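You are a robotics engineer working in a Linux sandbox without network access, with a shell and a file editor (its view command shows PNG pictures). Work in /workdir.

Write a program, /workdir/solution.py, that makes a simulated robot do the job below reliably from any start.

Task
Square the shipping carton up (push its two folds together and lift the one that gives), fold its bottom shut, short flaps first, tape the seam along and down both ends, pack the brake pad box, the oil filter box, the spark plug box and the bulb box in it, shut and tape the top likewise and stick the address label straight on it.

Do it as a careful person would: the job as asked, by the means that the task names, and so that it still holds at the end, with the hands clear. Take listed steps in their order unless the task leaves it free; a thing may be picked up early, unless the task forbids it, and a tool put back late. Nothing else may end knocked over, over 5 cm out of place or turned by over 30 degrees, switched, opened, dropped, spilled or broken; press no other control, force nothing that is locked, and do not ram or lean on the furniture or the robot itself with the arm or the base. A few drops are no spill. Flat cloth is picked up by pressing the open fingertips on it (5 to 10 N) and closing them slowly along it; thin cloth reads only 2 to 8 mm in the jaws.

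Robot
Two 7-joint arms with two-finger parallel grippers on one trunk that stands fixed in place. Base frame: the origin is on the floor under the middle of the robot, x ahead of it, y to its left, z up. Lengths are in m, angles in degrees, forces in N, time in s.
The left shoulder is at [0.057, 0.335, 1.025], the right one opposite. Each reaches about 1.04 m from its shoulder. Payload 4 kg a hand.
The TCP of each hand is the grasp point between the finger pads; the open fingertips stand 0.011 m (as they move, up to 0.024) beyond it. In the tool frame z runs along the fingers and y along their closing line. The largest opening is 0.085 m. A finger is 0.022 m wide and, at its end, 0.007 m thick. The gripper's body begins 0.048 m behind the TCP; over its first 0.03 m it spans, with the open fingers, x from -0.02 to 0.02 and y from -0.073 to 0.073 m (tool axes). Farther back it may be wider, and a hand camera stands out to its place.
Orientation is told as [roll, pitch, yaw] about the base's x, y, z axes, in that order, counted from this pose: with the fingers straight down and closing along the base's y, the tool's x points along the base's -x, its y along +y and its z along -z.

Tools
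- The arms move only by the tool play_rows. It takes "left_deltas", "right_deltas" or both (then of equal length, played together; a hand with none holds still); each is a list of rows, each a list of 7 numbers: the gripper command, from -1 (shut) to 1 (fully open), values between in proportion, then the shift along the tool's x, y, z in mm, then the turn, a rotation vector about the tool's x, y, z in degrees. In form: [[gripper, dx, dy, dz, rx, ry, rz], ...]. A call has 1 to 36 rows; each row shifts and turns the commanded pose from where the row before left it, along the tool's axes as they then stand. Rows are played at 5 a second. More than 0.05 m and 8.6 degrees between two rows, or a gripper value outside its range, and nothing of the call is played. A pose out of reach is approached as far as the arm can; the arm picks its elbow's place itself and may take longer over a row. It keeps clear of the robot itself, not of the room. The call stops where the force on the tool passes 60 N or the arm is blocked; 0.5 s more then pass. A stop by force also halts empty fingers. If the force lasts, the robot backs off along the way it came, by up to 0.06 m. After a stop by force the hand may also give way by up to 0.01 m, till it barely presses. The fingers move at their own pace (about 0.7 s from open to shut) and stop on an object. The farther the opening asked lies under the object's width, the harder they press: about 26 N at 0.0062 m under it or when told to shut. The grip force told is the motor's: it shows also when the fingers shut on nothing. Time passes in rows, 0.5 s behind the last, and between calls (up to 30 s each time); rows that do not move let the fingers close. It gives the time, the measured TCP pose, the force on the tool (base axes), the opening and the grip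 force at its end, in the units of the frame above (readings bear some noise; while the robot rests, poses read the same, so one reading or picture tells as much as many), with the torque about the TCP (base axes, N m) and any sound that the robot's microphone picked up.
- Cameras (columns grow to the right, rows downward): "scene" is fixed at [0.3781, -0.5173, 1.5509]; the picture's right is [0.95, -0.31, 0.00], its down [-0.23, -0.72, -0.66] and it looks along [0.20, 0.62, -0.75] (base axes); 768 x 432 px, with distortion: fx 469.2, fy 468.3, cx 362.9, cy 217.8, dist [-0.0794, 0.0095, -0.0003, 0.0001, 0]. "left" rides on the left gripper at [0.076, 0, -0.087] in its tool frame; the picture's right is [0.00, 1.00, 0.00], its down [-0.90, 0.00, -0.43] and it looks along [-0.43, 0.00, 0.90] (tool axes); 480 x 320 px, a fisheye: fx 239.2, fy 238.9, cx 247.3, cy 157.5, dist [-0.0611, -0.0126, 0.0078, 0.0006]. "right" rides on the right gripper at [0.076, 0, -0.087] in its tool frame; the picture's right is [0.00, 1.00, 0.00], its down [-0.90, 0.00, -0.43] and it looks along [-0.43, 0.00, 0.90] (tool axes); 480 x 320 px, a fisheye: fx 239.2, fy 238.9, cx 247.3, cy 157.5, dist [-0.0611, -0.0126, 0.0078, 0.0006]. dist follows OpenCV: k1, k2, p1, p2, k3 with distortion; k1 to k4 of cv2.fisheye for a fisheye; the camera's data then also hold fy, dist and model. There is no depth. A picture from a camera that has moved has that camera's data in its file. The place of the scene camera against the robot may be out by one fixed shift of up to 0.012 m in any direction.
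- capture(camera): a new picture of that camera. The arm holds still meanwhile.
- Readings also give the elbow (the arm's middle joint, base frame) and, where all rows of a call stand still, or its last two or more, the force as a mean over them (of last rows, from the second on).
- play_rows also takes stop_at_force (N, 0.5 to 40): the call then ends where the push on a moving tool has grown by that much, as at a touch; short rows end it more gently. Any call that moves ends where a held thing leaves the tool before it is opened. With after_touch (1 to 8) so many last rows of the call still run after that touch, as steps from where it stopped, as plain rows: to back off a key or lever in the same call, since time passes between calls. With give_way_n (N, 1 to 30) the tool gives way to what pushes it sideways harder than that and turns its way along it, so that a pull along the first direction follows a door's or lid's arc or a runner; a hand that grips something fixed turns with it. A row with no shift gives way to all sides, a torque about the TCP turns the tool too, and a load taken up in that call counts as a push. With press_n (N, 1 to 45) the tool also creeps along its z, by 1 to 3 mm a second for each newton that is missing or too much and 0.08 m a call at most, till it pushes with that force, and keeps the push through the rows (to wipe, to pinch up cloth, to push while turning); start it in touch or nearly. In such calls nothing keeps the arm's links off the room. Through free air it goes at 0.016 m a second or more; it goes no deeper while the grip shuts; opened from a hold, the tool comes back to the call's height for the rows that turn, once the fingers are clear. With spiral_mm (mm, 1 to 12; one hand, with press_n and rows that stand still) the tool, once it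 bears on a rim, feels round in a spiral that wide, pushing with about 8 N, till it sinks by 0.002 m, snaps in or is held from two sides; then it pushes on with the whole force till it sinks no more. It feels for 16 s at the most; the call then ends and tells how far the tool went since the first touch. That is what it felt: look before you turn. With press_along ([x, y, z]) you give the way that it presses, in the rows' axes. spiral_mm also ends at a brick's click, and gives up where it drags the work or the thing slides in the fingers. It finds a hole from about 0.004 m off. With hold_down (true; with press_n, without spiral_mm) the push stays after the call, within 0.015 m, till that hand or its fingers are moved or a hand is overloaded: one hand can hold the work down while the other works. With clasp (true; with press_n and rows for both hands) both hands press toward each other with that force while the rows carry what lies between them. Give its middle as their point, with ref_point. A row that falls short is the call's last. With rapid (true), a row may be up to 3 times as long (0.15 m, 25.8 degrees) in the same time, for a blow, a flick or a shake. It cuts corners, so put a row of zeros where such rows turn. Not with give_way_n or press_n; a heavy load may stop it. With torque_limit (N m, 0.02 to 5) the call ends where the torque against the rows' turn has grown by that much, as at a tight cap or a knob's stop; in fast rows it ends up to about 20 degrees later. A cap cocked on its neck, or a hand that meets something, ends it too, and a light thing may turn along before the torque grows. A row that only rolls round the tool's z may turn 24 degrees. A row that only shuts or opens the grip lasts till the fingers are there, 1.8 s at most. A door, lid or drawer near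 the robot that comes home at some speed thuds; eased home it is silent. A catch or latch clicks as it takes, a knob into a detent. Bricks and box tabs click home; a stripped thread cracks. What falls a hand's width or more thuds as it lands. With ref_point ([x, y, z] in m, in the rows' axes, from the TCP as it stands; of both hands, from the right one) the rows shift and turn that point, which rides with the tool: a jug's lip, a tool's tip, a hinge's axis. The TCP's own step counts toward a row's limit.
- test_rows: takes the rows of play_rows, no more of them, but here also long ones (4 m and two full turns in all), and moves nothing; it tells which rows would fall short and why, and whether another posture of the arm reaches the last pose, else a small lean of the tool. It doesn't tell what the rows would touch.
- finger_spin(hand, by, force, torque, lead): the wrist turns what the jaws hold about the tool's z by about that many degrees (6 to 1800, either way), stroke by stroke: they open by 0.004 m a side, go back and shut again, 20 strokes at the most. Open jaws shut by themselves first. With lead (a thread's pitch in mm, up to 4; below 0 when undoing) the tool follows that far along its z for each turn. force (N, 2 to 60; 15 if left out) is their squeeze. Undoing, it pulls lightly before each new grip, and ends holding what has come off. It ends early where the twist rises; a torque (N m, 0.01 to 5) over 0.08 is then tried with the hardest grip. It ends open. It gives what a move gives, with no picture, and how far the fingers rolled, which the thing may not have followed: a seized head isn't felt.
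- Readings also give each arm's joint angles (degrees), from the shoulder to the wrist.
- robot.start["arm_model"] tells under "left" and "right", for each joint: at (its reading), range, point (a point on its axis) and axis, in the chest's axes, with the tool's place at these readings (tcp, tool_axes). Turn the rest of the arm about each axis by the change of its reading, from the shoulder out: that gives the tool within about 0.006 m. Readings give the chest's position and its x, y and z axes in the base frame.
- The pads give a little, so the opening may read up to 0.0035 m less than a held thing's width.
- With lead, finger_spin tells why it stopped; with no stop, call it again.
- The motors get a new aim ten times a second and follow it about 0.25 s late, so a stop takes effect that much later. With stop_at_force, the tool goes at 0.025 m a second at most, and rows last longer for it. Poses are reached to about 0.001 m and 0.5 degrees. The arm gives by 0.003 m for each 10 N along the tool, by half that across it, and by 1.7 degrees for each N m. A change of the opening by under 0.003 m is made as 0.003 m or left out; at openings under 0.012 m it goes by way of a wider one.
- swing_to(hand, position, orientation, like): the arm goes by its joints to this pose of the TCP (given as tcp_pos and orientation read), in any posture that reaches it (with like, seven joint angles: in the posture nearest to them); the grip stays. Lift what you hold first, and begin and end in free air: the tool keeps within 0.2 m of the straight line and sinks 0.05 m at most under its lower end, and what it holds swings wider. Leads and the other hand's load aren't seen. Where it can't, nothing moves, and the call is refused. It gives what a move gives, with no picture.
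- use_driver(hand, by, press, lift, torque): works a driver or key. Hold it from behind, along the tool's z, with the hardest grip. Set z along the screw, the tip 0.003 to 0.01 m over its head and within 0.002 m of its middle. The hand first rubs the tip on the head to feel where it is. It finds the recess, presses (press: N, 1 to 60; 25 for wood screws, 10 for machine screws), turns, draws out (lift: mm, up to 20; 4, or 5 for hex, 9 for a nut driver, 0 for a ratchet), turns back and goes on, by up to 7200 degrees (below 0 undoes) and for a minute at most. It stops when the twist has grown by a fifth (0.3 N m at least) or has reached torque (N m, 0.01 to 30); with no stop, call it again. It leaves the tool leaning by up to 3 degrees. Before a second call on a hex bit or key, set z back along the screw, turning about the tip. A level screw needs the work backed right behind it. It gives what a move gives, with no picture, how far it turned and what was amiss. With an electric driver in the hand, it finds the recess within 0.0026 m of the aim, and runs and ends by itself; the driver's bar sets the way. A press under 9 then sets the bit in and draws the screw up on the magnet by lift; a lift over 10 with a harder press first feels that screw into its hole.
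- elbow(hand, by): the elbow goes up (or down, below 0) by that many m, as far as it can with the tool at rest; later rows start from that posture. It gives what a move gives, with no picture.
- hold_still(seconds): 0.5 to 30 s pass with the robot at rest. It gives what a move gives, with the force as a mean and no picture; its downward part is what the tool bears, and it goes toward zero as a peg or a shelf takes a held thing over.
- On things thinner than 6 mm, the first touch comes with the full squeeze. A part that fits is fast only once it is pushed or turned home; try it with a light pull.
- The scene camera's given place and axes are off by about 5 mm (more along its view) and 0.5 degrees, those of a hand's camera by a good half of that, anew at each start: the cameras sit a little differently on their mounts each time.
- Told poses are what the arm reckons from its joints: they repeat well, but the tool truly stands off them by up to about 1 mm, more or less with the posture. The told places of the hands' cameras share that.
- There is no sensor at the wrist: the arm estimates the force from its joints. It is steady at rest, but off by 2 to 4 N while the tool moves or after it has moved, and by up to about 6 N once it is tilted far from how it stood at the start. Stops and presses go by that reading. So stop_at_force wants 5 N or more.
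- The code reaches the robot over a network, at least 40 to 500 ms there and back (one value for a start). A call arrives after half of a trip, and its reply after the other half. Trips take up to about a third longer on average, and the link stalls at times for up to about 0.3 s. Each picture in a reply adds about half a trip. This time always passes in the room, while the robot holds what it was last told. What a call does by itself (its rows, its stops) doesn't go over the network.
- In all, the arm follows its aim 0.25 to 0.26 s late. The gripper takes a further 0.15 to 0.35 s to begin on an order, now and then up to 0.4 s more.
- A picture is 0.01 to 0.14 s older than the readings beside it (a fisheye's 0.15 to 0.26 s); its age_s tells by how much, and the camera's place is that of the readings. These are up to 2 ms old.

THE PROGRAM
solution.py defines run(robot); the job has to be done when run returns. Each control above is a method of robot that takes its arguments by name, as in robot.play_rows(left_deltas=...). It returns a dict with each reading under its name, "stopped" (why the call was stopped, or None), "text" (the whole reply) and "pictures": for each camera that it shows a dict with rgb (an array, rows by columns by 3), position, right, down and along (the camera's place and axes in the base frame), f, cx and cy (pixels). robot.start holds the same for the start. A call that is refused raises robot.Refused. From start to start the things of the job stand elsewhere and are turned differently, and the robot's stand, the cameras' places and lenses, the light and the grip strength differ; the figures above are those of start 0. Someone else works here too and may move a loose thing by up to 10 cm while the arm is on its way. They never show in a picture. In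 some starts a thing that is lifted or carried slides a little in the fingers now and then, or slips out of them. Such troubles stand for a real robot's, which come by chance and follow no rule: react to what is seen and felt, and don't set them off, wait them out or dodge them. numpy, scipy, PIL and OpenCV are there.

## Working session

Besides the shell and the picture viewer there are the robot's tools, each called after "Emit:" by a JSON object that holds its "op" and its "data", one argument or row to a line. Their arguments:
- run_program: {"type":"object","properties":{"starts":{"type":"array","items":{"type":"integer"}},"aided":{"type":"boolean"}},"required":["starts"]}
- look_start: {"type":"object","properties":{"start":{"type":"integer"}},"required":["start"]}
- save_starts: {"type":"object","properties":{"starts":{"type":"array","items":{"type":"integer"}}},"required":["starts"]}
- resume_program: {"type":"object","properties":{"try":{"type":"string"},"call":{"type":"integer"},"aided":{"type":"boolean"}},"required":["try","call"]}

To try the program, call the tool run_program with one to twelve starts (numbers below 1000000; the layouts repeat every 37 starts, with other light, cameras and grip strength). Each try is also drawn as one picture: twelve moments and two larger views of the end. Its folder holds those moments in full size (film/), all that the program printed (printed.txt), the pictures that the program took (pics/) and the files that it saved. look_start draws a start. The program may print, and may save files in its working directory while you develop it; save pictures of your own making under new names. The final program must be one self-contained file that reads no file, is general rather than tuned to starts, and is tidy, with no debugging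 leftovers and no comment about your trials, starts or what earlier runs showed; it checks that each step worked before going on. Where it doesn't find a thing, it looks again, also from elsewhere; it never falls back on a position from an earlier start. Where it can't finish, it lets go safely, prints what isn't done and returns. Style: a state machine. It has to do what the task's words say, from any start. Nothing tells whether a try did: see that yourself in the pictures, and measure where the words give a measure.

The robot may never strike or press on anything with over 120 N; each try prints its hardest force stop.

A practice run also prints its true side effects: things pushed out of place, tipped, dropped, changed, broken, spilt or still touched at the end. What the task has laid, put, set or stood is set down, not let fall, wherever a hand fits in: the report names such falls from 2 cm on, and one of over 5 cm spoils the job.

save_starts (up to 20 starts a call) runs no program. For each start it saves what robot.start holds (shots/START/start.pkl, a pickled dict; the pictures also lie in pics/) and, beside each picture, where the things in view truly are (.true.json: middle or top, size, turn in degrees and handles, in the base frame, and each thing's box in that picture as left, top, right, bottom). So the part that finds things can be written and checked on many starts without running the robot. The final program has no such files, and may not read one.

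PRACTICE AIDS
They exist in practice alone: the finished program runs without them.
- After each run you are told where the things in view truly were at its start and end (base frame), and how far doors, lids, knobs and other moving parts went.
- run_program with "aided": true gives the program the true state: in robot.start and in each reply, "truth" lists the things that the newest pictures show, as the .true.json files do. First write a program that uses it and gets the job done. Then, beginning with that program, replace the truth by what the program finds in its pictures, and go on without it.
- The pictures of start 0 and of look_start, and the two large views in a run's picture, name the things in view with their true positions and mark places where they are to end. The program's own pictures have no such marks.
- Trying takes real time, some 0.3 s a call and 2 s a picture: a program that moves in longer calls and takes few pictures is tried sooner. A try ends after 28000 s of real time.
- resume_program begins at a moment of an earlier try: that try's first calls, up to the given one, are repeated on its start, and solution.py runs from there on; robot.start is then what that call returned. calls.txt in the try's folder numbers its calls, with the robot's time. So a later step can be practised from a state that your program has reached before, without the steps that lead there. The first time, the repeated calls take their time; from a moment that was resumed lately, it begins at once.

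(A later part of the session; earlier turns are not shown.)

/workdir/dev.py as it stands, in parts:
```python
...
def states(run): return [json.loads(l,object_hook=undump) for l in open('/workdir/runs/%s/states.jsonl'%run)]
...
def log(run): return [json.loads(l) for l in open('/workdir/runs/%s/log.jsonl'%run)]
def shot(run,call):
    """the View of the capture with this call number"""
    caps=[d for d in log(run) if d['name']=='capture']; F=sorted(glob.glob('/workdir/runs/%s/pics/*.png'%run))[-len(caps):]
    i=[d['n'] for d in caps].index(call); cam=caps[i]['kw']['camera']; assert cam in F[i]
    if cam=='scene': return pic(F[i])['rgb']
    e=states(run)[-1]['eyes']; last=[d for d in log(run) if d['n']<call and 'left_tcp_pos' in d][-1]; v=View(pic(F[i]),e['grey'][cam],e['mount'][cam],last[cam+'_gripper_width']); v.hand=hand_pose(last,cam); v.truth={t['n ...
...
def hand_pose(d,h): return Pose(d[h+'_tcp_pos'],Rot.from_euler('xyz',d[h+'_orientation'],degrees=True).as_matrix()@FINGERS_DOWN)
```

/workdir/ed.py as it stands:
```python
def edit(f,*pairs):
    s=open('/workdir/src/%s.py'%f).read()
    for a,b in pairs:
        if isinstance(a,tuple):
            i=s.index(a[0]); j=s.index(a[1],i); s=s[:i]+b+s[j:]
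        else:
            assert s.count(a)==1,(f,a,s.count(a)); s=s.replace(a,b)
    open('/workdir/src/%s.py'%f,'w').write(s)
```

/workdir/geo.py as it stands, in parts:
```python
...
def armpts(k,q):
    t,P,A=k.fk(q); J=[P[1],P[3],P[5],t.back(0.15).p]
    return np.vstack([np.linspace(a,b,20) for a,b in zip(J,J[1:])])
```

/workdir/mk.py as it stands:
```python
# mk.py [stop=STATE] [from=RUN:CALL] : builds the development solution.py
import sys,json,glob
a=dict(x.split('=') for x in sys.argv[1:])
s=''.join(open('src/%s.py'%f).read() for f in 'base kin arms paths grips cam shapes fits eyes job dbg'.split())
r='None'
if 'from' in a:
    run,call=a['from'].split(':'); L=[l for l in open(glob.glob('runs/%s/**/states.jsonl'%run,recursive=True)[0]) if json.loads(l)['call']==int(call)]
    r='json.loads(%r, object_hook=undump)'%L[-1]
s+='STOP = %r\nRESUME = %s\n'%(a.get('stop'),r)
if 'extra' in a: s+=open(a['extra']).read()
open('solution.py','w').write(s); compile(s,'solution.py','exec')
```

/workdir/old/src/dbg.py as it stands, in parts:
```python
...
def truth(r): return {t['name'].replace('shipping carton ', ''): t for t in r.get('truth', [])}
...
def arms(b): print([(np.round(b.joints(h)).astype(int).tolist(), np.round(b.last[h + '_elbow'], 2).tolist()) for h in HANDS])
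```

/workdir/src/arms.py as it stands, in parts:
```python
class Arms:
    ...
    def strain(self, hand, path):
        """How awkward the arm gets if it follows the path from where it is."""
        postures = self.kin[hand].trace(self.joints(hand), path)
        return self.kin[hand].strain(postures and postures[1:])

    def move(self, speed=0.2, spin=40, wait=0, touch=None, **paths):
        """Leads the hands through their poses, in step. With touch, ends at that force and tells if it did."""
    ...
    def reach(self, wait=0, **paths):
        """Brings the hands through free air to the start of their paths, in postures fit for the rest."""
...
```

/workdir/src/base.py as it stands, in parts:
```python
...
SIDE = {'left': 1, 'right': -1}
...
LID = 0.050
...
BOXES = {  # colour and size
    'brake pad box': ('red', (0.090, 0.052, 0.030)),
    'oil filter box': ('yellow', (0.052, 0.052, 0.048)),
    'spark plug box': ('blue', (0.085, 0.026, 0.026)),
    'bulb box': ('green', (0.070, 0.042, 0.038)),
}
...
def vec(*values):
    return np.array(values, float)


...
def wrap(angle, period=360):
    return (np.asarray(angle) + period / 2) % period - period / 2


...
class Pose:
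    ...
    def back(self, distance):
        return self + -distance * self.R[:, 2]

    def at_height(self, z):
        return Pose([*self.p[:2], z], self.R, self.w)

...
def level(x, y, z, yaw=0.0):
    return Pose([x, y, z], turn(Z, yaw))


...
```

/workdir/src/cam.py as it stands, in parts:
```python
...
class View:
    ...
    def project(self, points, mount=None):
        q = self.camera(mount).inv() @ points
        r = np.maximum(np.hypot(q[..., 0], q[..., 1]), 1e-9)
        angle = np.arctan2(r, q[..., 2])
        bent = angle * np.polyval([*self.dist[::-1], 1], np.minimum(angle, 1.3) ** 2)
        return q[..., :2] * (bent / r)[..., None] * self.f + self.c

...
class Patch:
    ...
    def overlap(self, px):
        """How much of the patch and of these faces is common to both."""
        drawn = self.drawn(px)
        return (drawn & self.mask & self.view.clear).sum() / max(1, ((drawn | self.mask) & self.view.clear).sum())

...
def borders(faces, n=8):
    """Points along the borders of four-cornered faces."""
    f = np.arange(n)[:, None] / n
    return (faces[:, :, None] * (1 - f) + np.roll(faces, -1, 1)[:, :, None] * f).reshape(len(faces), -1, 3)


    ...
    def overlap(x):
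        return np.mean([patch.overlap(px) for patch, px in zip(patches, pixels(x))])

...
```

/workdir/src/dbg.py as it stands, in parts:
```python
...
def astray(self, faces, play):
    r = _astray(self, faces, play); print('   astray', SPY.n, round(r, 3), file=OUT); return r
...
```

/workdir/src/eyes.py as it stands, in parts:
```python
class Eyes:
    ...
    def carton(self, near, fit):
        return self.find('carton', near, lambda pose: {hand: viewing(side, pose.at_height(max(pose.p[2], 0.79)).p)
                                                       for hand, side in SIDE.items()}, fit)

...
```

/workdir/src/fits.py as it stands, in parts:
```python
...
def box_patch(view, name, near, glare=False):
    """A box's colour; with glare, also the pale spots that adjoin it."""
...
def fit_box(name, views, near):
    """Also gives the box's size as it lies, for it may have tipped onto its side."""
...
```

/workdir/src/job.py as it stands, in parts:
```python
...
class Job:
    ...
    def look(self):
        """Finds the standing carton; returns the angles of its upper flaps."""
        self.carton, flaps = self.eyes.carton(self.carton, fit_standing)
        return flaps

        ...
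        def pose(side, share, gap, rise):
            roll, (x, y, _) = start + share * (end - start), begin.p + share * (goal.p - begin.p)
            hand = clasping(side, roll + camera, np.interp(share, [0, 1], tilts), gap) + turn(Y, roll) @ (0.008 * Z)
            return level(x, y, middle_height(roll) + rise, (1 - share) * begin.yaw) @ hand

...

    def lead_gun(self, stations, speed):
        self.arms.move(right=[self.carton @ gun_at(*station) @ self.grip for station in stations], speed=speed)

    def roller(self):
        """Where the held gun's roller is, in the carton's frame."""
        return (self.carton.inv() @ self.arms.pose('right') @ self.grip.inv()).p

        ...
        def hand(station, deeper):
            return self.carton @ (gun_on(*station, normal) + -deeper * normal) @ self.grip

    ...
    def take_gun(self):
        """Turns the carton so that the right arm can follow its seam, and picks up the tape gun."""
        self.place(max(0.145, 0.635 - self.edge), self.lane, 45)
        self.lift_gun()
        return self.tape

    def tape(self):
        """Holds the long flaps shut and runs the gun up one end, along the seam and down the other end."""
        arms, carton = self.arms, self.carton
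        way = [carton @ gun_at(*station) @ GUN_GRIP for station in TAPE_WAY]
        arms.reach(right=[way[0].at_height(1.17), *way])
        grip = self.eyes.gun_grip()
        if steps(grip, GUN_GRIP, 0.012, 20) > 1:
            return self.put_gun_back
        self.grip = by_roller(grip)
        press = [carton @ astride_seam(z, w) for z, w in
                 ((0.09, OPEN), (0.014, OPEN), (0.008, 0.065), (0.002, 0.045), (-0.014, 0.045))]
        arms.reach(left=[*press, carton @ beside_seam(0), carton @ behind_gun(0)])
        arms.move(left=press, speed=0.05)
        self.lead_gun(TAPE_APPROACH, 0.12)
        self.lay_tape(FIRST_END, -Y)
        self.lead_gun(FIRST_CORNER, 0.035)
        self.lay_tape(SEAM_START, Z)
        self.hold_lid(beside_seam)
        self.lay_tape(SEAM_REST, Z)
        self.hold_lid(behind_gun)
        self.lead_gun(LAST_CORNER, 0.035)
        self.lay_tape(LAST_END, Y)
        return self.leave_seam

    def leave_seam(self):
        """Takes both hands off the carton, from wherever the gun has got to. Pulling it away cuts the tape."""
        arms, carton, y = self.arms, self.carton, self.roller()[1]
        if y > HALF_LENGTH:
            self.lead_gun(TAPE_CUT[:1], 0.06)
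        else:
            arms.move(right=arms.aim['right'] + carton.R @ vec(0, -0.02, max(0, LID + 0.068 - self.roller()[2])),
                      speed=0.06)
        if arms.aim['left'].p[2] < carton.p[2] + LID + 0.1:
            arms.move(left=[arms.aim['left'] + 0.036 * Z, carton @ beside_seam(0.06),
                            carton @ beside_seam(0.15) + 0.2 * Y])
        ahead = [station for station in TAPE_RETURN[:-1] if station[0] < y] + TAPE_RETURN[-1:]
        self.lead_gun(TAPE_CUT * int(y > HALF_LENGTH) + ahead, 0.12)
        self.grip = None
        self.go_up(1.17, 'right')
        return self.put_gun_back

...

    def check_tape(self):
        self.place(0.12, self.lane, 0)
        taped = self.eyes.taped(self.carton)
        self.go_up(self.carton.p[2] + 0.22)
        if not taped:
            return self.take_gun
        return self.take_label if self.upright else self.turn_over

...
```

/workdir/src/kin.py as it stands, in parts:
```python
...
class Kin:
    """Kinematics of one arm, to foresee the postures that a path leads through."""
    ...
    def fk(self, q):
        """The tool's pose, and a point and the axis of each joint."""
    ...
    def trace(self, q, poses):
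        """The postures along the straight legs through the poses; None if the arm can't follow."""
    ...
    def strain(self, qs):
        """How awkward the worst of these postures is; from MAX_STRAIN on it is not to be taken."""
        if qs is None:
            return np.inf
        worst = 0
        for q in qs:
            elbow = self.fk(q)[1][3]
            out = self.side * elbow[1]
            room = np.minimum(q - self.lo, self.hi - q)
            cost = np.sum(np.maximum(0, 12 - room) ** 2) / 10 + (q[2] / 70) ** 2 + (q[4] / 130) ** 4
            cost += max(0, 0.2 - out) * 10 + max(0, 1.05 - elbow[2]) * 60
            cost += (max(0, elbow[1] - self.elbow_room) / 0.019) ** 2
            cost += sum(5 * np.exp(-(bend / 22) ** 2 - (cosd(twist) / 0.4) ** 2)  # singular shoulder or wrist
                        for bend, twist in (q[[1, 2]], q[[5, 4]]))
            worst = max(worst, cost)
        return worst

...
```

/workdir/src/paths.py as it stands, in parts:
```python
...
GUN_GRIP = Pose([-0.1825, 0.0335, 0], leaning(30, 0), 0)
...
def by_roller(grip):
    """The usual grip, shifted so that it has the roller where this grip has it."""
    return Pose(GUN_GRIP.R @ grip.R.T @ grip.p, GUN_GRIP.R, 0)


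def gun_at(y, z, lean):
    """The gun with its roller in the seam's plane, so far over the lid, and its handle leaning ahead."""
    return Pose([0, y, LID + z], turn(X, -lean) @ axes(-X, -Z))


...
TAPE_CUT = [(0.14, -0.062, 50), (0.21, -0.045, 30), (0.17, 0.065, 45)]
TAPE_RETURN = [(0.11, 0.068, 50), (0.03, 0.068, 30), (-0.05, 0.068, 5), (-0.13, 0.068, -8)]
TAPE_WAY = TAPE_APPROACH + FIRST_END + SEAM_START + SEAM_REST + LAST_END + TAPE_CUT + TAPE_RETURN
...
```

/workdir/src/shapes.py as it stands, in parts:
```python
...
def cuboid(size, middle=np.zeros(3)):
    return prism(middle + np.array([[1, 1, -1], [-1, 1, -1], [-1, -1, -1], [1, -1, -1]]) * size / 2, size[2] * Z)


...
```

```bash
cd /workdir && cat > e1.py <<'E'
from ed import *
edit('job',("""    def check_tape(self):
""","""    def check_tape(self):
        if min(self.look()) < 70:
            return self.fold
"""))
E
python3 e1.py; python3 mk.py; cat > t4.py <<'E'
from dev import *
for r in ['060_start32','060_start14','060_start16','060_start22','061_start33','061_start6','061_start7']:
    out=[];fits=[]
    for d in log(r):
        if d['name']=='capture' and re.search(r'take_box:\d+$',d['tag']):
            v=shot(r,d['n']); S=[s for s in states(r) if s['call']>=d['n']][0]
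            name=min(S['job']['boxes'],key=lambda n:np.linalg.norm(S['job']['boxes'][n][0].p-v.hand.back(-0.05).p)); pose,size=S['job']['boxes'][name]
            p=box_patch(v,name,pose); out.append((name[:3],round(p.astray(pose@cuboid(size),0.003),3),round(p.overlap(v.project(borders(pose@cuboid(size)))),2)))
    caps=[d for d in log(r) if d['name']=='capture' and 'check_boxes' in d['tag']][:4]
    for d,name in zip(caps,BOXES):
        v=shot(r,d['n']); t=v.truth[name]; t0=time.time(); pose,size,m=fit_box(name,[v],level(*t['centre']))
        fits.append('%s %.1f %.1f %.2f %s'%(name[:3],1000*np.linalg.norm(pose.p-t['centre']),wrap(pose.yaw-t['yaw'],90),m,'' if size==BOXES[name][1] else 'TIPPED'))
    print(r,*['%s %.3f %.2f;'%o for o in out],'|',*fits,round(time.time()-t0,1))
E
python3 t4.py & (timeout 550 python3 dry.py 27 33 0 30 12 9 2>&1 | grep -v Bstand | cut -c1-200); wait
```

```text
060_start32 oil 0.595 0.07; oil 0.000 0.94; bul 0.000 0.97; bra 0.000 0.96; spa 0.000 0.94; | bra 0.8 0.2 0.99  oil 0.8 -0.1 0.97  spa 0.5 -0.5 0.96  bul 1.1 -1.8 0.95  0.5
060_start14 spa 0.000 0.84; oil 0.000 0.97; bul 0.000 0.95; bra 0.000 0.97; | bra 0.6 -1.2 0.98  oil 0.6 -0.1 0.96  spa 0.9 0.4 0.94  bul 0.3 -0.8 0.69  0.5
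060_start16 oil 0.000 0.95; spa 0.000 0.85; bra 0.000 0.93; bul 0.000 0.87; | bra 2.3 -0.3 0.98  oil 1.8 -0.6 0.97  spa 1.8 -0.8 0.93  bul 2.5 0.3 0.87  0.5
060_start22 bra 0.000 0.96; oil 0.000 0.97; bul 0.000 0.86; spa 0.000 0.94; | bra 1.1 1.0 0.97  oil 0.5 0.1 0.97  spa 0.8 -0.4 0.96  bul 0.6 -1.4 0.93  0.5
061_start33 spa 0.000 0.81; spa 0.000 0.81; spa 0.000 0.78; | bra 0.7 0.9 0.98  oil 0.5 0.7 0.96  spa 0.4 0.6 0.96  bul 2.0 -1.9 0.95  0.4
061_start6 oil 0.000 0.96; spa 0.000 0.87; bra 0.000 0.97; bul 0.000 0.54; | bra 0.6 0.3 0.97  oil 1.7 -0.5 0.98  spa 0.5 1.7 0.90  bul 1.0 0.4 0.87  0.4
061_start7 oil 0.000 0.97; bul 0.000 0.96; spa 0.000 0.95; bra 0.000 0.92; | bra 0.6 -1.5 0.97  oil 2.3 -0.7 0.98  spa 1.3 -1.6 0.95  bul 2.3 -1.2 0.97  0.4
== 27 t=716  swings 13
   Bleave_seam:280              str 0.9 0.5 aa 0.132 hh  -5 wall 0.114 sw 9.000
   Bleave_seam:283              str 0.8 0.5 aa 0.150 hh  -6 wall 0.113 sw 9.000
   Ttake_box:331                str 3.2 0.2 aa 0.501 hh 999 wall -0.004 sw 0.074
   Tleave_seam:280              str 1.1 0.9 aa 0.147 hh  -5 wall 0.114 sw 9.000
   Tleave_seam:283              str 1.0 0.3 aa 0.168 hh  -6 wall 0.113 sw 9.000
== 33 t=735  swings 20
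   Btape:270/lead_gun:94        str 1.4 3.3 aa 0.104 hh  23 wall 0.176 sw 9.000
   Btape:271/lay_tape:105       str 1.4 3.2 aa 0.114 hh  27 wall 0.176 sw 9.000
   Bleave_seam:280              str 1.4 3.0 aa 0.087 hh  -5 wall 0.176 sw 9.000
   Bleave_seam:283              str 14.4 3.0 aa 0.099 hh  -6 wall 0.065 sw 9.000
   Bleave_seam:286/lead_gun:94  str 14.4 2.7 aa 0.247 hh 116 wall 0.065 sw 9.000
   Bleave_seam:288              str 14.4 0.1 aa 0.494 hh 356 wall 0.065 sw 9.000
   Bput_gun_back:293/set_gun_down:134 str 14.4 0.1 aa 0.502 hh 384 wall 0.065 sw 0.029
   Bput_gun_back:293/set_gun_down:136 str 14.4 0.1 aa 0.665 hh 547 wall 0.065 sw 9.000
   Bput_gun_back:293/set_gun_down:137 str 14.4 0.0 aa 0.670 hh 583 wall 0.065 sw 9.000
   Bput_gun_back:293/set_gun_down:139/let_go_of_gun:142 str 14.4 0.0 aa 0.670 hh 999 wall 0.065 sw 9.000
   Bput_gun_back:293/set_gun_down:139/let_go_of_gun:143 str 14.4 0.1 aa 0.647 hh 999 wall 0.065 sw 9.000
   Bcheck_tape:297/look:46/look str 14.4 0.3 aa 0.339 hh 999 wall 0.065 sw 0.151
   Tleave_seam:280              str 0.0 1.4 aa 0.173 hh  -5 wall 0.175 sw 9.000
   Tleave_seam:283              str 3.9 0.7 aa 0.192 hh  -6 wall 0.065 sw 9.000
== 0 t=725  swings 17
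   Bleave_seam:280              str 1.0 0.5 aa 0.125 hh  -5 wall 0.104 sw 9.000
   Bleave_seam:283              str 1.0 0.2 aa 0.144 hh  -6 wall 0.095 sw 9.000
   Tleave_seam:280              str 0.1 0.9 aa 0.170 hh  -5 wall 0.103 sw 9.000
   Tleave_seam:283              str 0.1 0.4 aa 0.189 hh  -6 wall 0.093 sw 9.000
== 30 t=708  swings 9
   Bleave_seam:280              str 1.0 0.4 aa 0.126 hh  -5 wall 0.118 sw 9.000
   Bleave_seam:283              str 1.0 0.4 aa 0.145 hh  -6 wall 0.117 sw 9.000
   Tleave_seam:280              str 1.0 0.9 aa 0.149 hh  -5 wall 0.118 sw 9.000
   Tleave_seam:283              str 1.0 0.5 aa 0.170 hh  -6 wall 0.117 sw 9.000
== 12 t=734  swings 17
   Bleave_seam:280              str 1.0 0.9 aa 0.122 hh  -5 wall 0.098 sw 9.000
   Bleave_seam:283              str 1.4 0.2 aa 0.142 hh  -6 wall 0.054 sw 9.000
   Tleave_seam:280              str 0.0 1.1 aa 0.170 hh  -5 wall 0.097 sw 9.000
   Tleave_seam:283              str 0.0 0.5 aa 0.189 hh  -6 wall 0.054 sw 9.000
== 9 t=718  swings 18
   Btape:254                    str 0.4 0.7 aa 0.362 hh 209 wall 0.110 sw 0.008
   Bleave_seam:280              str 1.0 0.5 aa 0.123 hh  -5 wall 0.110 sw 9.000
   Bleave_seam:283              str 1.0 0.1 aa 0.143 hh  -6 wall 0.087 sw 9.000
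   Tleave_seam:280              str 0.1 1.0 aa 0.170 hh  -5 wall 0.109 sw 9.000
   Tleave_seam:283              str 0.0 0.4 aa 0.189 hh  -6 wall 0.087 sw 9.000
```

```bash
cd /workdir && cat geo.py | head -30; cat > t5.py <<'E'
from dev import *
exec(open('/workdir/geo.py').read())
for r,ns in (('061_start27',(156,159,160,232,346)),('061_start6',(131,)),('061_start33',(128,130,132)),('060_start16',(136,138,140))):
    m=states(r)[0]['model']; K={h:Kin(m,h) for h in SIDE}
    for d in log(r):
        if d['n'] in ns and d['name']=='play_rows':
            q={h:vec(*d[h+'_joint angles']) for h in SIDE}; P={h:hand_pose(d,h) for h in SIDE}
            A={h:np.vstack([armpts(K[h],q[h]),np.linspace(P[h].back(0.15).p,P[h].back(0.05).p,5)]) for h in SIDE}
            dd,ii=cKDTree(A['left']).query(A['right']); j=dd.argmin()
            pts=K['right'].fk(q['right'])[1]
            print(r,d['n'],d['tag'][-20:],q['right'].round(),'aa %.3f'%dd.min(),A['right'][j].round(2),A['left'][ii[j]].round(2),'wrist',pts[5].round(3),'elb',pts[3].round(2),'sw %.3f'%np.linalg.norm(pts[5]-pts[1]),'L',q['left'].round())
E
python3 t5.py
```

```text
from scipy.spatial import cKDTree
def boxpts(lo,hi,h=0.004):
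    lo,hi=np.minimum(lo,hi),np.maximum(lo,hi)
    g=[np.linspace(a,b,max(2,int(np.ceil((b-a)/h))+1)) for a,b in zip(lo,hi)]
    P=np.stack(np.meshgrid(*g,indexing='ij'),-1).reshape(-1,3)
    return P[((np.isclose(P,lo))|(np.isclose(P,hi))).any(1)]
def cylpts(c,r,z0,z1,h=0.004):
    a=np.linspace(0,2*np.pi,int(2*np.pi*r/h)+2); out=[]
    for z in np.linspace(z0,z1,int(abs(z1-z0)/h)+2): out.append(np.c_[c[0]+r*np.cos(a),c[1]+r*np.sin(a),a*0+z])
    for z in (z0,z1):
        for q in np.arange(0,r,h): out.append(np.c_[c[0]+q*np.cos(a),c[1]+q*np.sin(a),a*0+z])
    return np.vstack(out)
_H={}
def handpts(w):
    w=round(w,3)
    if w in _H: return _H[w]
    t=tip_reach(w); d=0.8*(1-w/0.085)
    prof=[(w/2,t-0.04),(w/2,t),(w/2+0.007,t),(w/2+0.009,t-0.03),(w/2+0.028,t-0.045),(w/2+0.031,t-0.051),(0.0356+0.0315*np.cos(d)+0.00376*np.sin(d),-0.0835+0.0315*np.sin(d)-0.00376*np.cos(d)),(0.0375,-0.09)]
    P=[]
    for (y0,z0),(y1,z1) in zip(prof,prof[1:]):
        for f in np.linspace(0,1,12):
            for x in np.linspace(-1,1,6):
                z=z0+(z1-z0)*f
                for s in (1,-1): P.append([x*(0.011 if z>t-0.04 else 0.014),s*(y0+(y1-y0)*f),z])
    for f in np.linspace(0,1,15):
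        for x in np.linspace(-0.02,0.02,9):
            for s in (1,-1): P.append([x,s*(0.008+(w/2+0.002-0.008)*f),-0.0775+(t-0.0445+0.0775)*f])
    P=np.vstack([P,boxpts([-0.025,-0.0375,-0.063],[0.025,0.0375,-0.09]),cylpts((0,0),0.0375,-0.085,-0.15),cylpts((0,0),0.04,-0.15,-0.31,0.006),
      boxpts([0.063,-0.015,-0.083],[0.097,0.015,-0.114]),boxpts([-0.031,-0.015,-0.082],[-0.053,0.015,-0.12]),boxpts([0.037,-0.046,-0.14],[0.07,0.046,-0.165])])
    _H[w]=P; return P
061_start27 156 e:1393/lead_gun:1216 [ -50.  -57.  -81.  142. -154.   29.  -20.] aa 0.249 [ 0.34 -0.02  1.06] [0.46 0.09 1.25] wrist [ 0.111 -0.109  1.134] elb [-0.18 -0.07  1.25] sw 0.256 L [ 34.  50.   7.  56. -33.  60. -60.]
061_start27 159 e:1394/lay_tape:1232 [ -52.  -50.  -85.  143. -163.   30.   -8.] aa 0.247 [ 0.35 -0.03  1.06] [0.47 0.08 1.25] wrist [ 0.121 -0.12   1.137] elb [-0.15 -0.08  1.29] sw 0.250 L [ 34.  50.   7.  56. -33.  59. -60.]
061_start27 160 e:1394/lay_tape:1232 [ -54.  -53.  -85.  144. -160.   35.  -12.] aa 0.254 [ 0.35 -0.03  1.05] [0.47 0.08 1.25] wrist [ 0.123 -0.125  1.128] elb [-0.15 -0.06  1.27] sw 0.242 L [ 34.  50.   7.  56. -33.  60. -60.]
061_start27 232 e:1394/lay_tape:1232 [ -73.  -35. -124.  145.  -29.  -46. -143.] aa 0.257 [ 0.36 -0.03  1.01] [ 0.61 -0.08  1.05] wrist [ 0.128 -0.115  1.093] elb [-0.03 -0.1   1.37] sw 0.239 L [ 27.  51. -10.  55. -18.  57. -66.]
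061_start27 346 e:1393/lead_gun:1216 [ -51.  -51.  -89.  138. -173.   23.   -2.] aa 0.238 [ 0.35 -0.    1.06] [0.46 0.09 1.25] wrist [ 0.12  -0.089  1.136] elb [-0.16 -0.08  1.29] sw 0.276 L [ 33.  51.   6.  54. -32.  62. -59.]
061_start6 131 e:1394/lay_tape:1232 [  70.   34.   -8.  124.  -64.  -65. -100.] aa 0.244 [0.38 0.1  1.01] [0.6  0.02 1.07] wrist [0.144 0.012 1.087] elb [ 0.15 -0.11  1.38] sw 0.358 L [ 32.  44.  18.  69. -44.  62. -42.]
061_start33 128 e:1394/lay_tape:1223 [ 45.  40. -48. 112. -65. -82. -76.] aa 0.181 [0.24 0.1  1.11] [0.21 0.25 1.2 ] wrist [0.147 0.062 1.137] elb [ 0.25 -0.14  1.35] sw 0.420 L [ 31.  43.  25.  73. -49.  65. -34.]
061_start33 130 e:1394/lay_tape:1232 [ 45.  43. -48. 113. -63. -84. -79.] aa 0.193 [0.23 0.09 1.09] [0.21 0.25 1.2 ] wrist [0.149 0.061 1.119] elb [ 0.26 -0.13  1.34] sw 0.414 L [ 31.  43.  25.  73. -49.  65. -34.]
061_start33 132 e:1394/lay_tape:1232 [ 46.  47. -46. 114. -60. -85. -83.] aa 0.210 [0.22 0.09 1.06] [0.18 0.26 1.17] wrist [0.15  0.059 1.087] elb [ 0.27 -0.12  1.32] sw 0.407 L [ 31.  43.  25.  73. -49.  65. -34.]
060_start16 136 e:1383/lead_gun:1204 [ 38.  40. -48. 134. -58. -87. -95.] aa 0.250 [0.37 0.04 1.01] [ 0.61 -0.03  1.07] wrist [ 0.145 -0.055  1.089] elb [ 0.27 -0.17  1.35] sw 0.298 L [ 33.  48.  12.  61. -38.  60. -53.]
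060_start16 138 state:1643/tape:1384 [ 39.  39. -49. 134. -60. -86. -96.] aa 0.258 [0.37 0.04 1.01] [ 0.61 -0.03  1.06] wrist [ 0.14  -0.049  1.094] elb [ 0.27 -0.17  1.35] sw 0.303 L [ 31.  46.  12.  59. -37.  67. -55.]
060_start16 140 e:1385/lead_gun:1204 [ -46.   46.  -68.   72.   -4.   42. -133.] aa 0.491 [ 0.71 -0.28  1.18] [0.6  0.2  1.13] wrist [ 0.562 -0.455  1.311] elb [ 0.26 -0.55  1.32] sw 0.594 L [  6.  35.  11.  57. -35.  93. -39.]
```

```bash
cd /workdir && cat > t6.py <<'E'
from dev import *
for f in sorted(glob.glob('runs/058*')+glob.glob('runs/06*')):
    r=f[5:]; m=states(r)[0]['model']; K=Kin(m,'right'); S=states(r)
    for s,e in zip(S,S[1:]):
        if s['state']!='tape': continue
        D=[d for d in log(r) if s['call']<d['n']<=e['call'] and d['name']!='capture' and d['name']!='refused']
        T=[d for d in D if 'lay_tape' in d['tag']]
        if not T: continue
        d0=[d for d in D if d['n']<T[0]['n']-1][-1]
        q0=vec(*d0['right_joint angles']); q1=vec(*T[-1]['right_joint angles'])
        tr=K.trace(q0,[hand_pose(d,'right') for d in D if d0['n']<d['n']<=T[-1]['n']])
        print(r,s['job']['carton'].p.round(2),q0.round().astype(int),'->',q1.round().astype(int),'pred',tr[-1].round().astype(int),'%.1f'%K.strain(tr),'elb',K.fk(q1)[1][3].round(2))
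E
python3 t6.py
```

```text
058_start11 [ 0.62 -0.06  0.86] [ -34   47  -57   59   -9   48 -134] -> [ 60  34 -14 123 -60 -66 -98] pred [  65   33   -9  123  -60  -63 -100] 0.9 elb [ 0.18 -0.13  1.37]
058_start12 [ 0.57 -0.07  0.86] [ -44   44  -66   71   -6   43 -136] -> [ 51  39 -44 128 -68 -88 -94] pred [ 50  40 -46 128 -67 -90 -94] 3.9 elb [ 0.23 -0.13  1.35]
058_start13 [ 0.62 -0.1   0.86] [ -35   46  -51   58  -18   52 -127] -> [ 44  37 -36 129 -57 -78 -95] pred [ 43  37 -38 129 -57 -79 -95] 1.5 elb [ 0.24 -0.16  1.36]
058_start14 [ 0.57 -0.1   0.86] [ -43   42  -57   69  -18   47 -127] -> [ 46  39 -44 130 -63 -87 -94] pred [ 45  40 -45 130 -63 -87 -94] 2.8 elb [ 0.25 -0.15  1.35]
058_start15 [ 0.61 -0.07  0.86] [ -36   46  -57   61  -12   48 -132] -> [ 56  35 -23 124 -61 -71 -96] pred [ 58  34 -19 125 -61 -69 -98] 1.1 elb [ 0.2  -0.14  1.37]
058_start16 [ 0.57 -0.14  0.86] [ -47   42  -57   69  -20   50 -123] -> [ 41  40 -50 137 -63 -93 -97] pred [ 40  41 -52 137 -63 -94 -97] 5.1 elb [ 0.27 -0.16  1.35]
058_start32 [ 0.68 -0.1   0.86] [ -26   54  -47   37  -12   60 -132] -> [  46   35  -18  124  -48  -64 -100] pred [  50   34  -12  124  -48  -61 -102] 0.7 elb [ 0.23 -0.16  1.37]
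058_start9 [ 0.57 -0.08  0.86] [ -44   46  -66   69   -6   45 -135] -> [ 52  37 -35 128 -64 -82 -96] pred [ 53  37 -35 129 -64 -82 -96] 2.2 elb [ 0.22 -0.14  1.36]
060_start14 [ 0.59 -0.1   0.86] [ -41   44  -56   65  -16   48 -128] -> [ 46  38 -39 129 -61 -82 -95] pred [ 46  38 -38 129 -61 -81 -95] 1.8 elb [ 0.24 -0.15  1.36]
060_start14 [ 0.6  -0.09  0.79] [ -38   46  -57   61  -13   50 -129] -> [  46   51  -36  131  -51  -91 -104] pred [  46   51  -36  131  -51  -91 -104] 1.3 elb [ 0.29 -0.1   1.29]
060_start16 [ 0.6  -0.11  0.86] [ -36   44  -48   59  -23   54 -123] -> [ 37  40 -47 135 -56 -87 -95] pred [ 36  40 -49 135 -56 -88 -94] 2.8 elb [ 0.28 -0.18  1.35]
060_start16 [ 0.6  -0.11  0.79] [ -42   50  -66   60   -2   50 -135] -> [  48   50  -31  134  -51  -90 -108] pred [  48   50  -31  134  -51  -90 -108] 1.5 elb [ 0.28 -0.1   1.3 ]
060_start22 [ 0.59 -0.07  0.86] [ -42   47  -67   67   -2   43 -138] -> [ 59  34 -22 126 -63 -72 -98] pred [ 61  34 -19 126 -63 -71 -98] 1.4 elb [ 0.19 -0.13  1.37]
060_start22 [ 0.6  -0.06  0.79] [ -33   42  -47   64  -24   48 -124] -> [ 46  54 -38 125 -52 -91 -98] pred [ 45  54 -40 125 -52 -93 -97] 1.4 elb [ 0.3  -0.09  1.28]
060_start32 [ 0.68 -0.11  0.86] [ -23   54  -36   33  -23   66 -127] -> [ 33  37 -35 128 -46 -72 -94] pred [ 32  38 -37 128 -46 -73 -93] 0.8 elb [ 0.27 -0.2   1.36]
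060_start32 [ 0.68 -0.1   0.79] [ -23   54  -38   34  -22   64 -128] -> [ 32  53 -38 127 -40 -85 -96] pred [ 32  53 -39 127 -40 -86 -95] 0.8 elb [ 0.35 -0.16  1.28]
061_start27 [ 0.6  -0.15  0.86] [ -32   42  -28   56  -40   64 -113] -> [ -54  -53  -85  144 -160   35  -12] pred [ -54  -52  -86  144 -162   34   -9] 18.0 elb [-0.15 -0.06  1.27]
061_start27 [ 0.6  -0.15  0.86] [ -46   55  -76   58    9   54 -139] -> [ -73  -35 -124  145  -29  -46 -143] pred [ -79  -32 -134  145  -35  -50 -136] 19.9 elb [-0.03 -0.1   1.37]
061_start27 [ 0.6  -0.15  0.86] [ -46   55  -76   58    9   54 -139] -> [  52   24    1  121  -56  -56 -105] pred [  55   24    5  122  -56  -54 -106] 1.2 elb [ 0.17 -0.2   1.41]
061_start27 [ 0.6  -0.15  0.86] [ -46   55  -77   58   10   54 -139] -> [ -32   61  -67   70   13   30 -141] pred [ -32   62  -68   70   14   30 -142] 1.2 elb [ 0.36 -0.53  1.23]
061_start27 [ 0.6  -0.15  0.86] [ -33   40  -28   59  -41   61 -113] -> [ -53  -46  -85  138 -164   24   -6] pred [  21   24  -63  138 -246   77   92] 698.7 elb [-0.13 -0.09  1.32]
061_start33 [ 0.6  -0.    0.86] [ -14   35  -18   66  -49   50 -115] -> [ 46  47 -46 114 -60 -85 -83] pred [ 45  48 -48 114 -59 -87 -82] 4.3 elb [ 0.27 -0.12  1.32]
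061_start6 [ 0.59 -0.06  0.86] [ -42   51  -76   67   13   43 -148] -> [  70   34   -8  124  -64  -65 -100] pred [  81   33    7  124  -64  -58 -104] 1.3 elb [ 0.15 -0.11  1.38]
061_start6 [ 0.6  -0.05  0.79] [ -32   42  -48   64  -23   46 -127] -> [ 47  54 -39 123 -53 -90 -97] pred [ 47  54 -38 123 -53 -90 -97] 1.5 elb [ 0.3  -0.09  1.28]
061_start7 [ 0.62 -0.09  0.86] [ -37   47  -56   59  -12   50 -131] -> [ 48  35 -30 128 -58 -74 -97] pred [ 49  35 -29 128 -58 -74 -97] 1.3 elb [ 0.22 -0.15  1.37]
061_start7 [ 0.62 -0.09  0.79] [ -32   46  -47   56  -21   53 -126] -> [  42   53  -39  130  -49  -92 -100] pred [  42   53  -39  130  -49  -92 -100] 1.2 elb [ 0.31 -0.11  1.28]
```

```bash
cd /workdir && cat > e1.py <<'E'
from ed import *
edit('job',("max(0.145, 0.635 - self.edge)","max(0.145, 0.6 - self.lane / 4 - self.edge)"),
("""        way = [carton @ gun_at(*station) @ GUN_GRIP for station in TAPE_WAY]
        arms.reach(right=[way[0].at_height(1.17), *way])
""","""        self.hold_gun_ready(GUN_GRIP)
"""),
("""        self.grip = by_roller(grip)
""","""        self.hold_gun_ready(by_roller(grip))
        self.grip = by_roller(grip)
"""),
("""    def lead_gun(self""","""    def hold_gun_ready(self, grip):
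        way = [self.carton @ gun_at(*station) @ grip for station in TAPE_WAY]
        self.arms.reach(right=[way[0].at_height(1.17), *way])

    def lead_gun(self"""),
(("        arms, carton, y = self.arms, self.carton, self.roller()[1]","        if arms.aim['left'].p[2] < carton"),'''        arms, carton, (_, y, z) = self.arms, self.carton, self.roller()
        if y > 0.09 and z < LID - 0.02:
            self.lead_gun(TAPE_CUT[:1], 0.06)
            way_back = TAPE_CUT + TAPE_RETURN
        else:
            arms.move(right=arms.aim['right'] + carton.R @ vec(0, np.sign(y) * 0.02, max(0, LID + 0.068 - z)), speed=0.06)
            way_back = [station for station in TAPE_RETURN if station[0] < y] + TAPE_RETURN[-1:]
'''),
(("        ahead = [station","        self.grip = None"),"        self.lead_gun(way_back, 0.12)\n"))
edit('kin',("max(0, 1.05 - elbow[2]) * 60","max(0, 1.05 - elbow[2]) * 60 + max(0, -elbow[0]) * 50"))
E
python3 e1.py; python3 mk.py; (DROOP=14 timeout 570 python3 dry.py 27 33 0 30 12 9 16 29 26 7 32 4 > d1.txt 2>&1 & timeout 570 python3 dry.py 27 33 0 30 12 9 16 29 26 7 32 4 > d2.txt 2>&1; wait); cat d1.txt d2.txt | grep -v -E "Bstand|put_gun_back" | cut -c1-200
```

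```text
== 27 t=718  swings 15
   Btape:275/lay_tape:117       str 0.9 6.2 aa 0.218 hh  42 wall 0.114 sw 9.000
   Ttake_box:335                str 3.2 0.0 aa 0.501 hh 999 wall -0.004 sw 0.074
   Ttape:272/lay_tape:117       str 0.6 9.4 aa 0.213 hh  61 wall 0.113 sw 9.000
   Ttape:273/hold_lid:90        str 1.1 7.3 aa 0.235 hh  46 wall 0.113 sw 9.000
   Ttape:274/lead_gun:98        str 1.1 6.6 aa 0.228 hh  49 wall 0.114 sw 9.000
   Ttape:275/lay_tape:109       str 1.1 6.1 aa 0.238 hh  53 wall 0.114 sw 9.000
   Ttape:275/lay_tape:117       str 1.1 8.8 aa 0.232 hh  42 wall 0.114 sw 9.000
   Tleave_seam:282/lead_gun:98  str 1.1 7.9 aa 0.227 hh  50 wall 0.114 sw 9.000
   Tleave_seam:288              str 1.0 6.1 aa 0.229 hh  69 wall 0.113 sw 9.000
   Tleave_seam:290/lead_gun:98  str 0.2 6.3 aa 0.313 hh 182 wall 0.113 sw 9.000
== 33 t=733  swings 21
   Bleave_seam:288              str 7.7 1.4 aa 0.182 hh  69 wall 0.065 sw 9.000
   Bleave_seam:290/lead_gun:98  str 7.7 5.0 aa 0.192 hh  50 wall 0.065 sw 9.000
   Bleave_seam:292              str 7.7 3.0 aa 0.518 hh 377 wall 0.065 sw 9.000
== 0 t=726  swings 18
== 30 t=708  swings 11
   Ttape:272/lay_tape:117       str 0.5 7.1 aa 0.213 hh  61 wall 0.117 sw 9.000
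   Ttape:275/lay_tape:117       str 1.0 6.1 aa 0.233 hh  42 wall 0.118 sw 9.000
== 12 t=738  swings 19
== 9 t=722  swings 21
   Btape:257/hold_gun_ready:95  str 0.4 1.0 aa 0.361 hh 208 wall 0.111 sw 0.009
== 16 t=714  swings 15
   Ttape:272/lay_tape:117       str 0.5 6.5 aa 0.213 hh  61 wall 0.109 sw 9.000
== 29 t=723  swings 12
   Bleave_seam:290/lead_gun:98  str 0.7 84.0 aa 0.265 hh 118 wall 0.087 sw 9.000
== 26 t=713  swings 15
== 7 t=722  swings 15
== 32 t=725  swings 11
== 4 t=713  swings 12
== 27 t=718  swings 13
   Ttake_box:335                str 3.2 0.2 aa 0.501 hh 999 wall -0.004 sw 0.074
== 33 t=729  swings 18
   Btape:274/lead_gun:98        str 1.4 1.0 aa 0.113 hh  23 wall 0.176 sw 9.000
   Bleave_seam:288              str 7.7 1.2 aa 0.156 hh  47 wall 0.065 sw 9.000
   Bleave_seam:290/lead_gun:98  str 7.7 4.2 aa 0.166 hh  43 wall 0.065 sw 9.000
   Bleave_seam:292              str 7.7 3.0 aa 0.494 hh 356 wall 0.065 sw 9.000
== 0 t=727  swings 17
== 30 t=708  swings 9
== 12 t=736  swings 18
== 9 t=720  swings 17
   Btape:257/hold_gun_ready:95  str 0.4 1.0 aa 0.361 hh 208 wall 0.111 sw 0.009
== 16 t=710  swings 11
== 29 t=722  swings 11
== 26 t=715  swings 14
== 7 t=725  swings 14
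== 32 t=723  swings 10
== 4 t=716  swings 11
```

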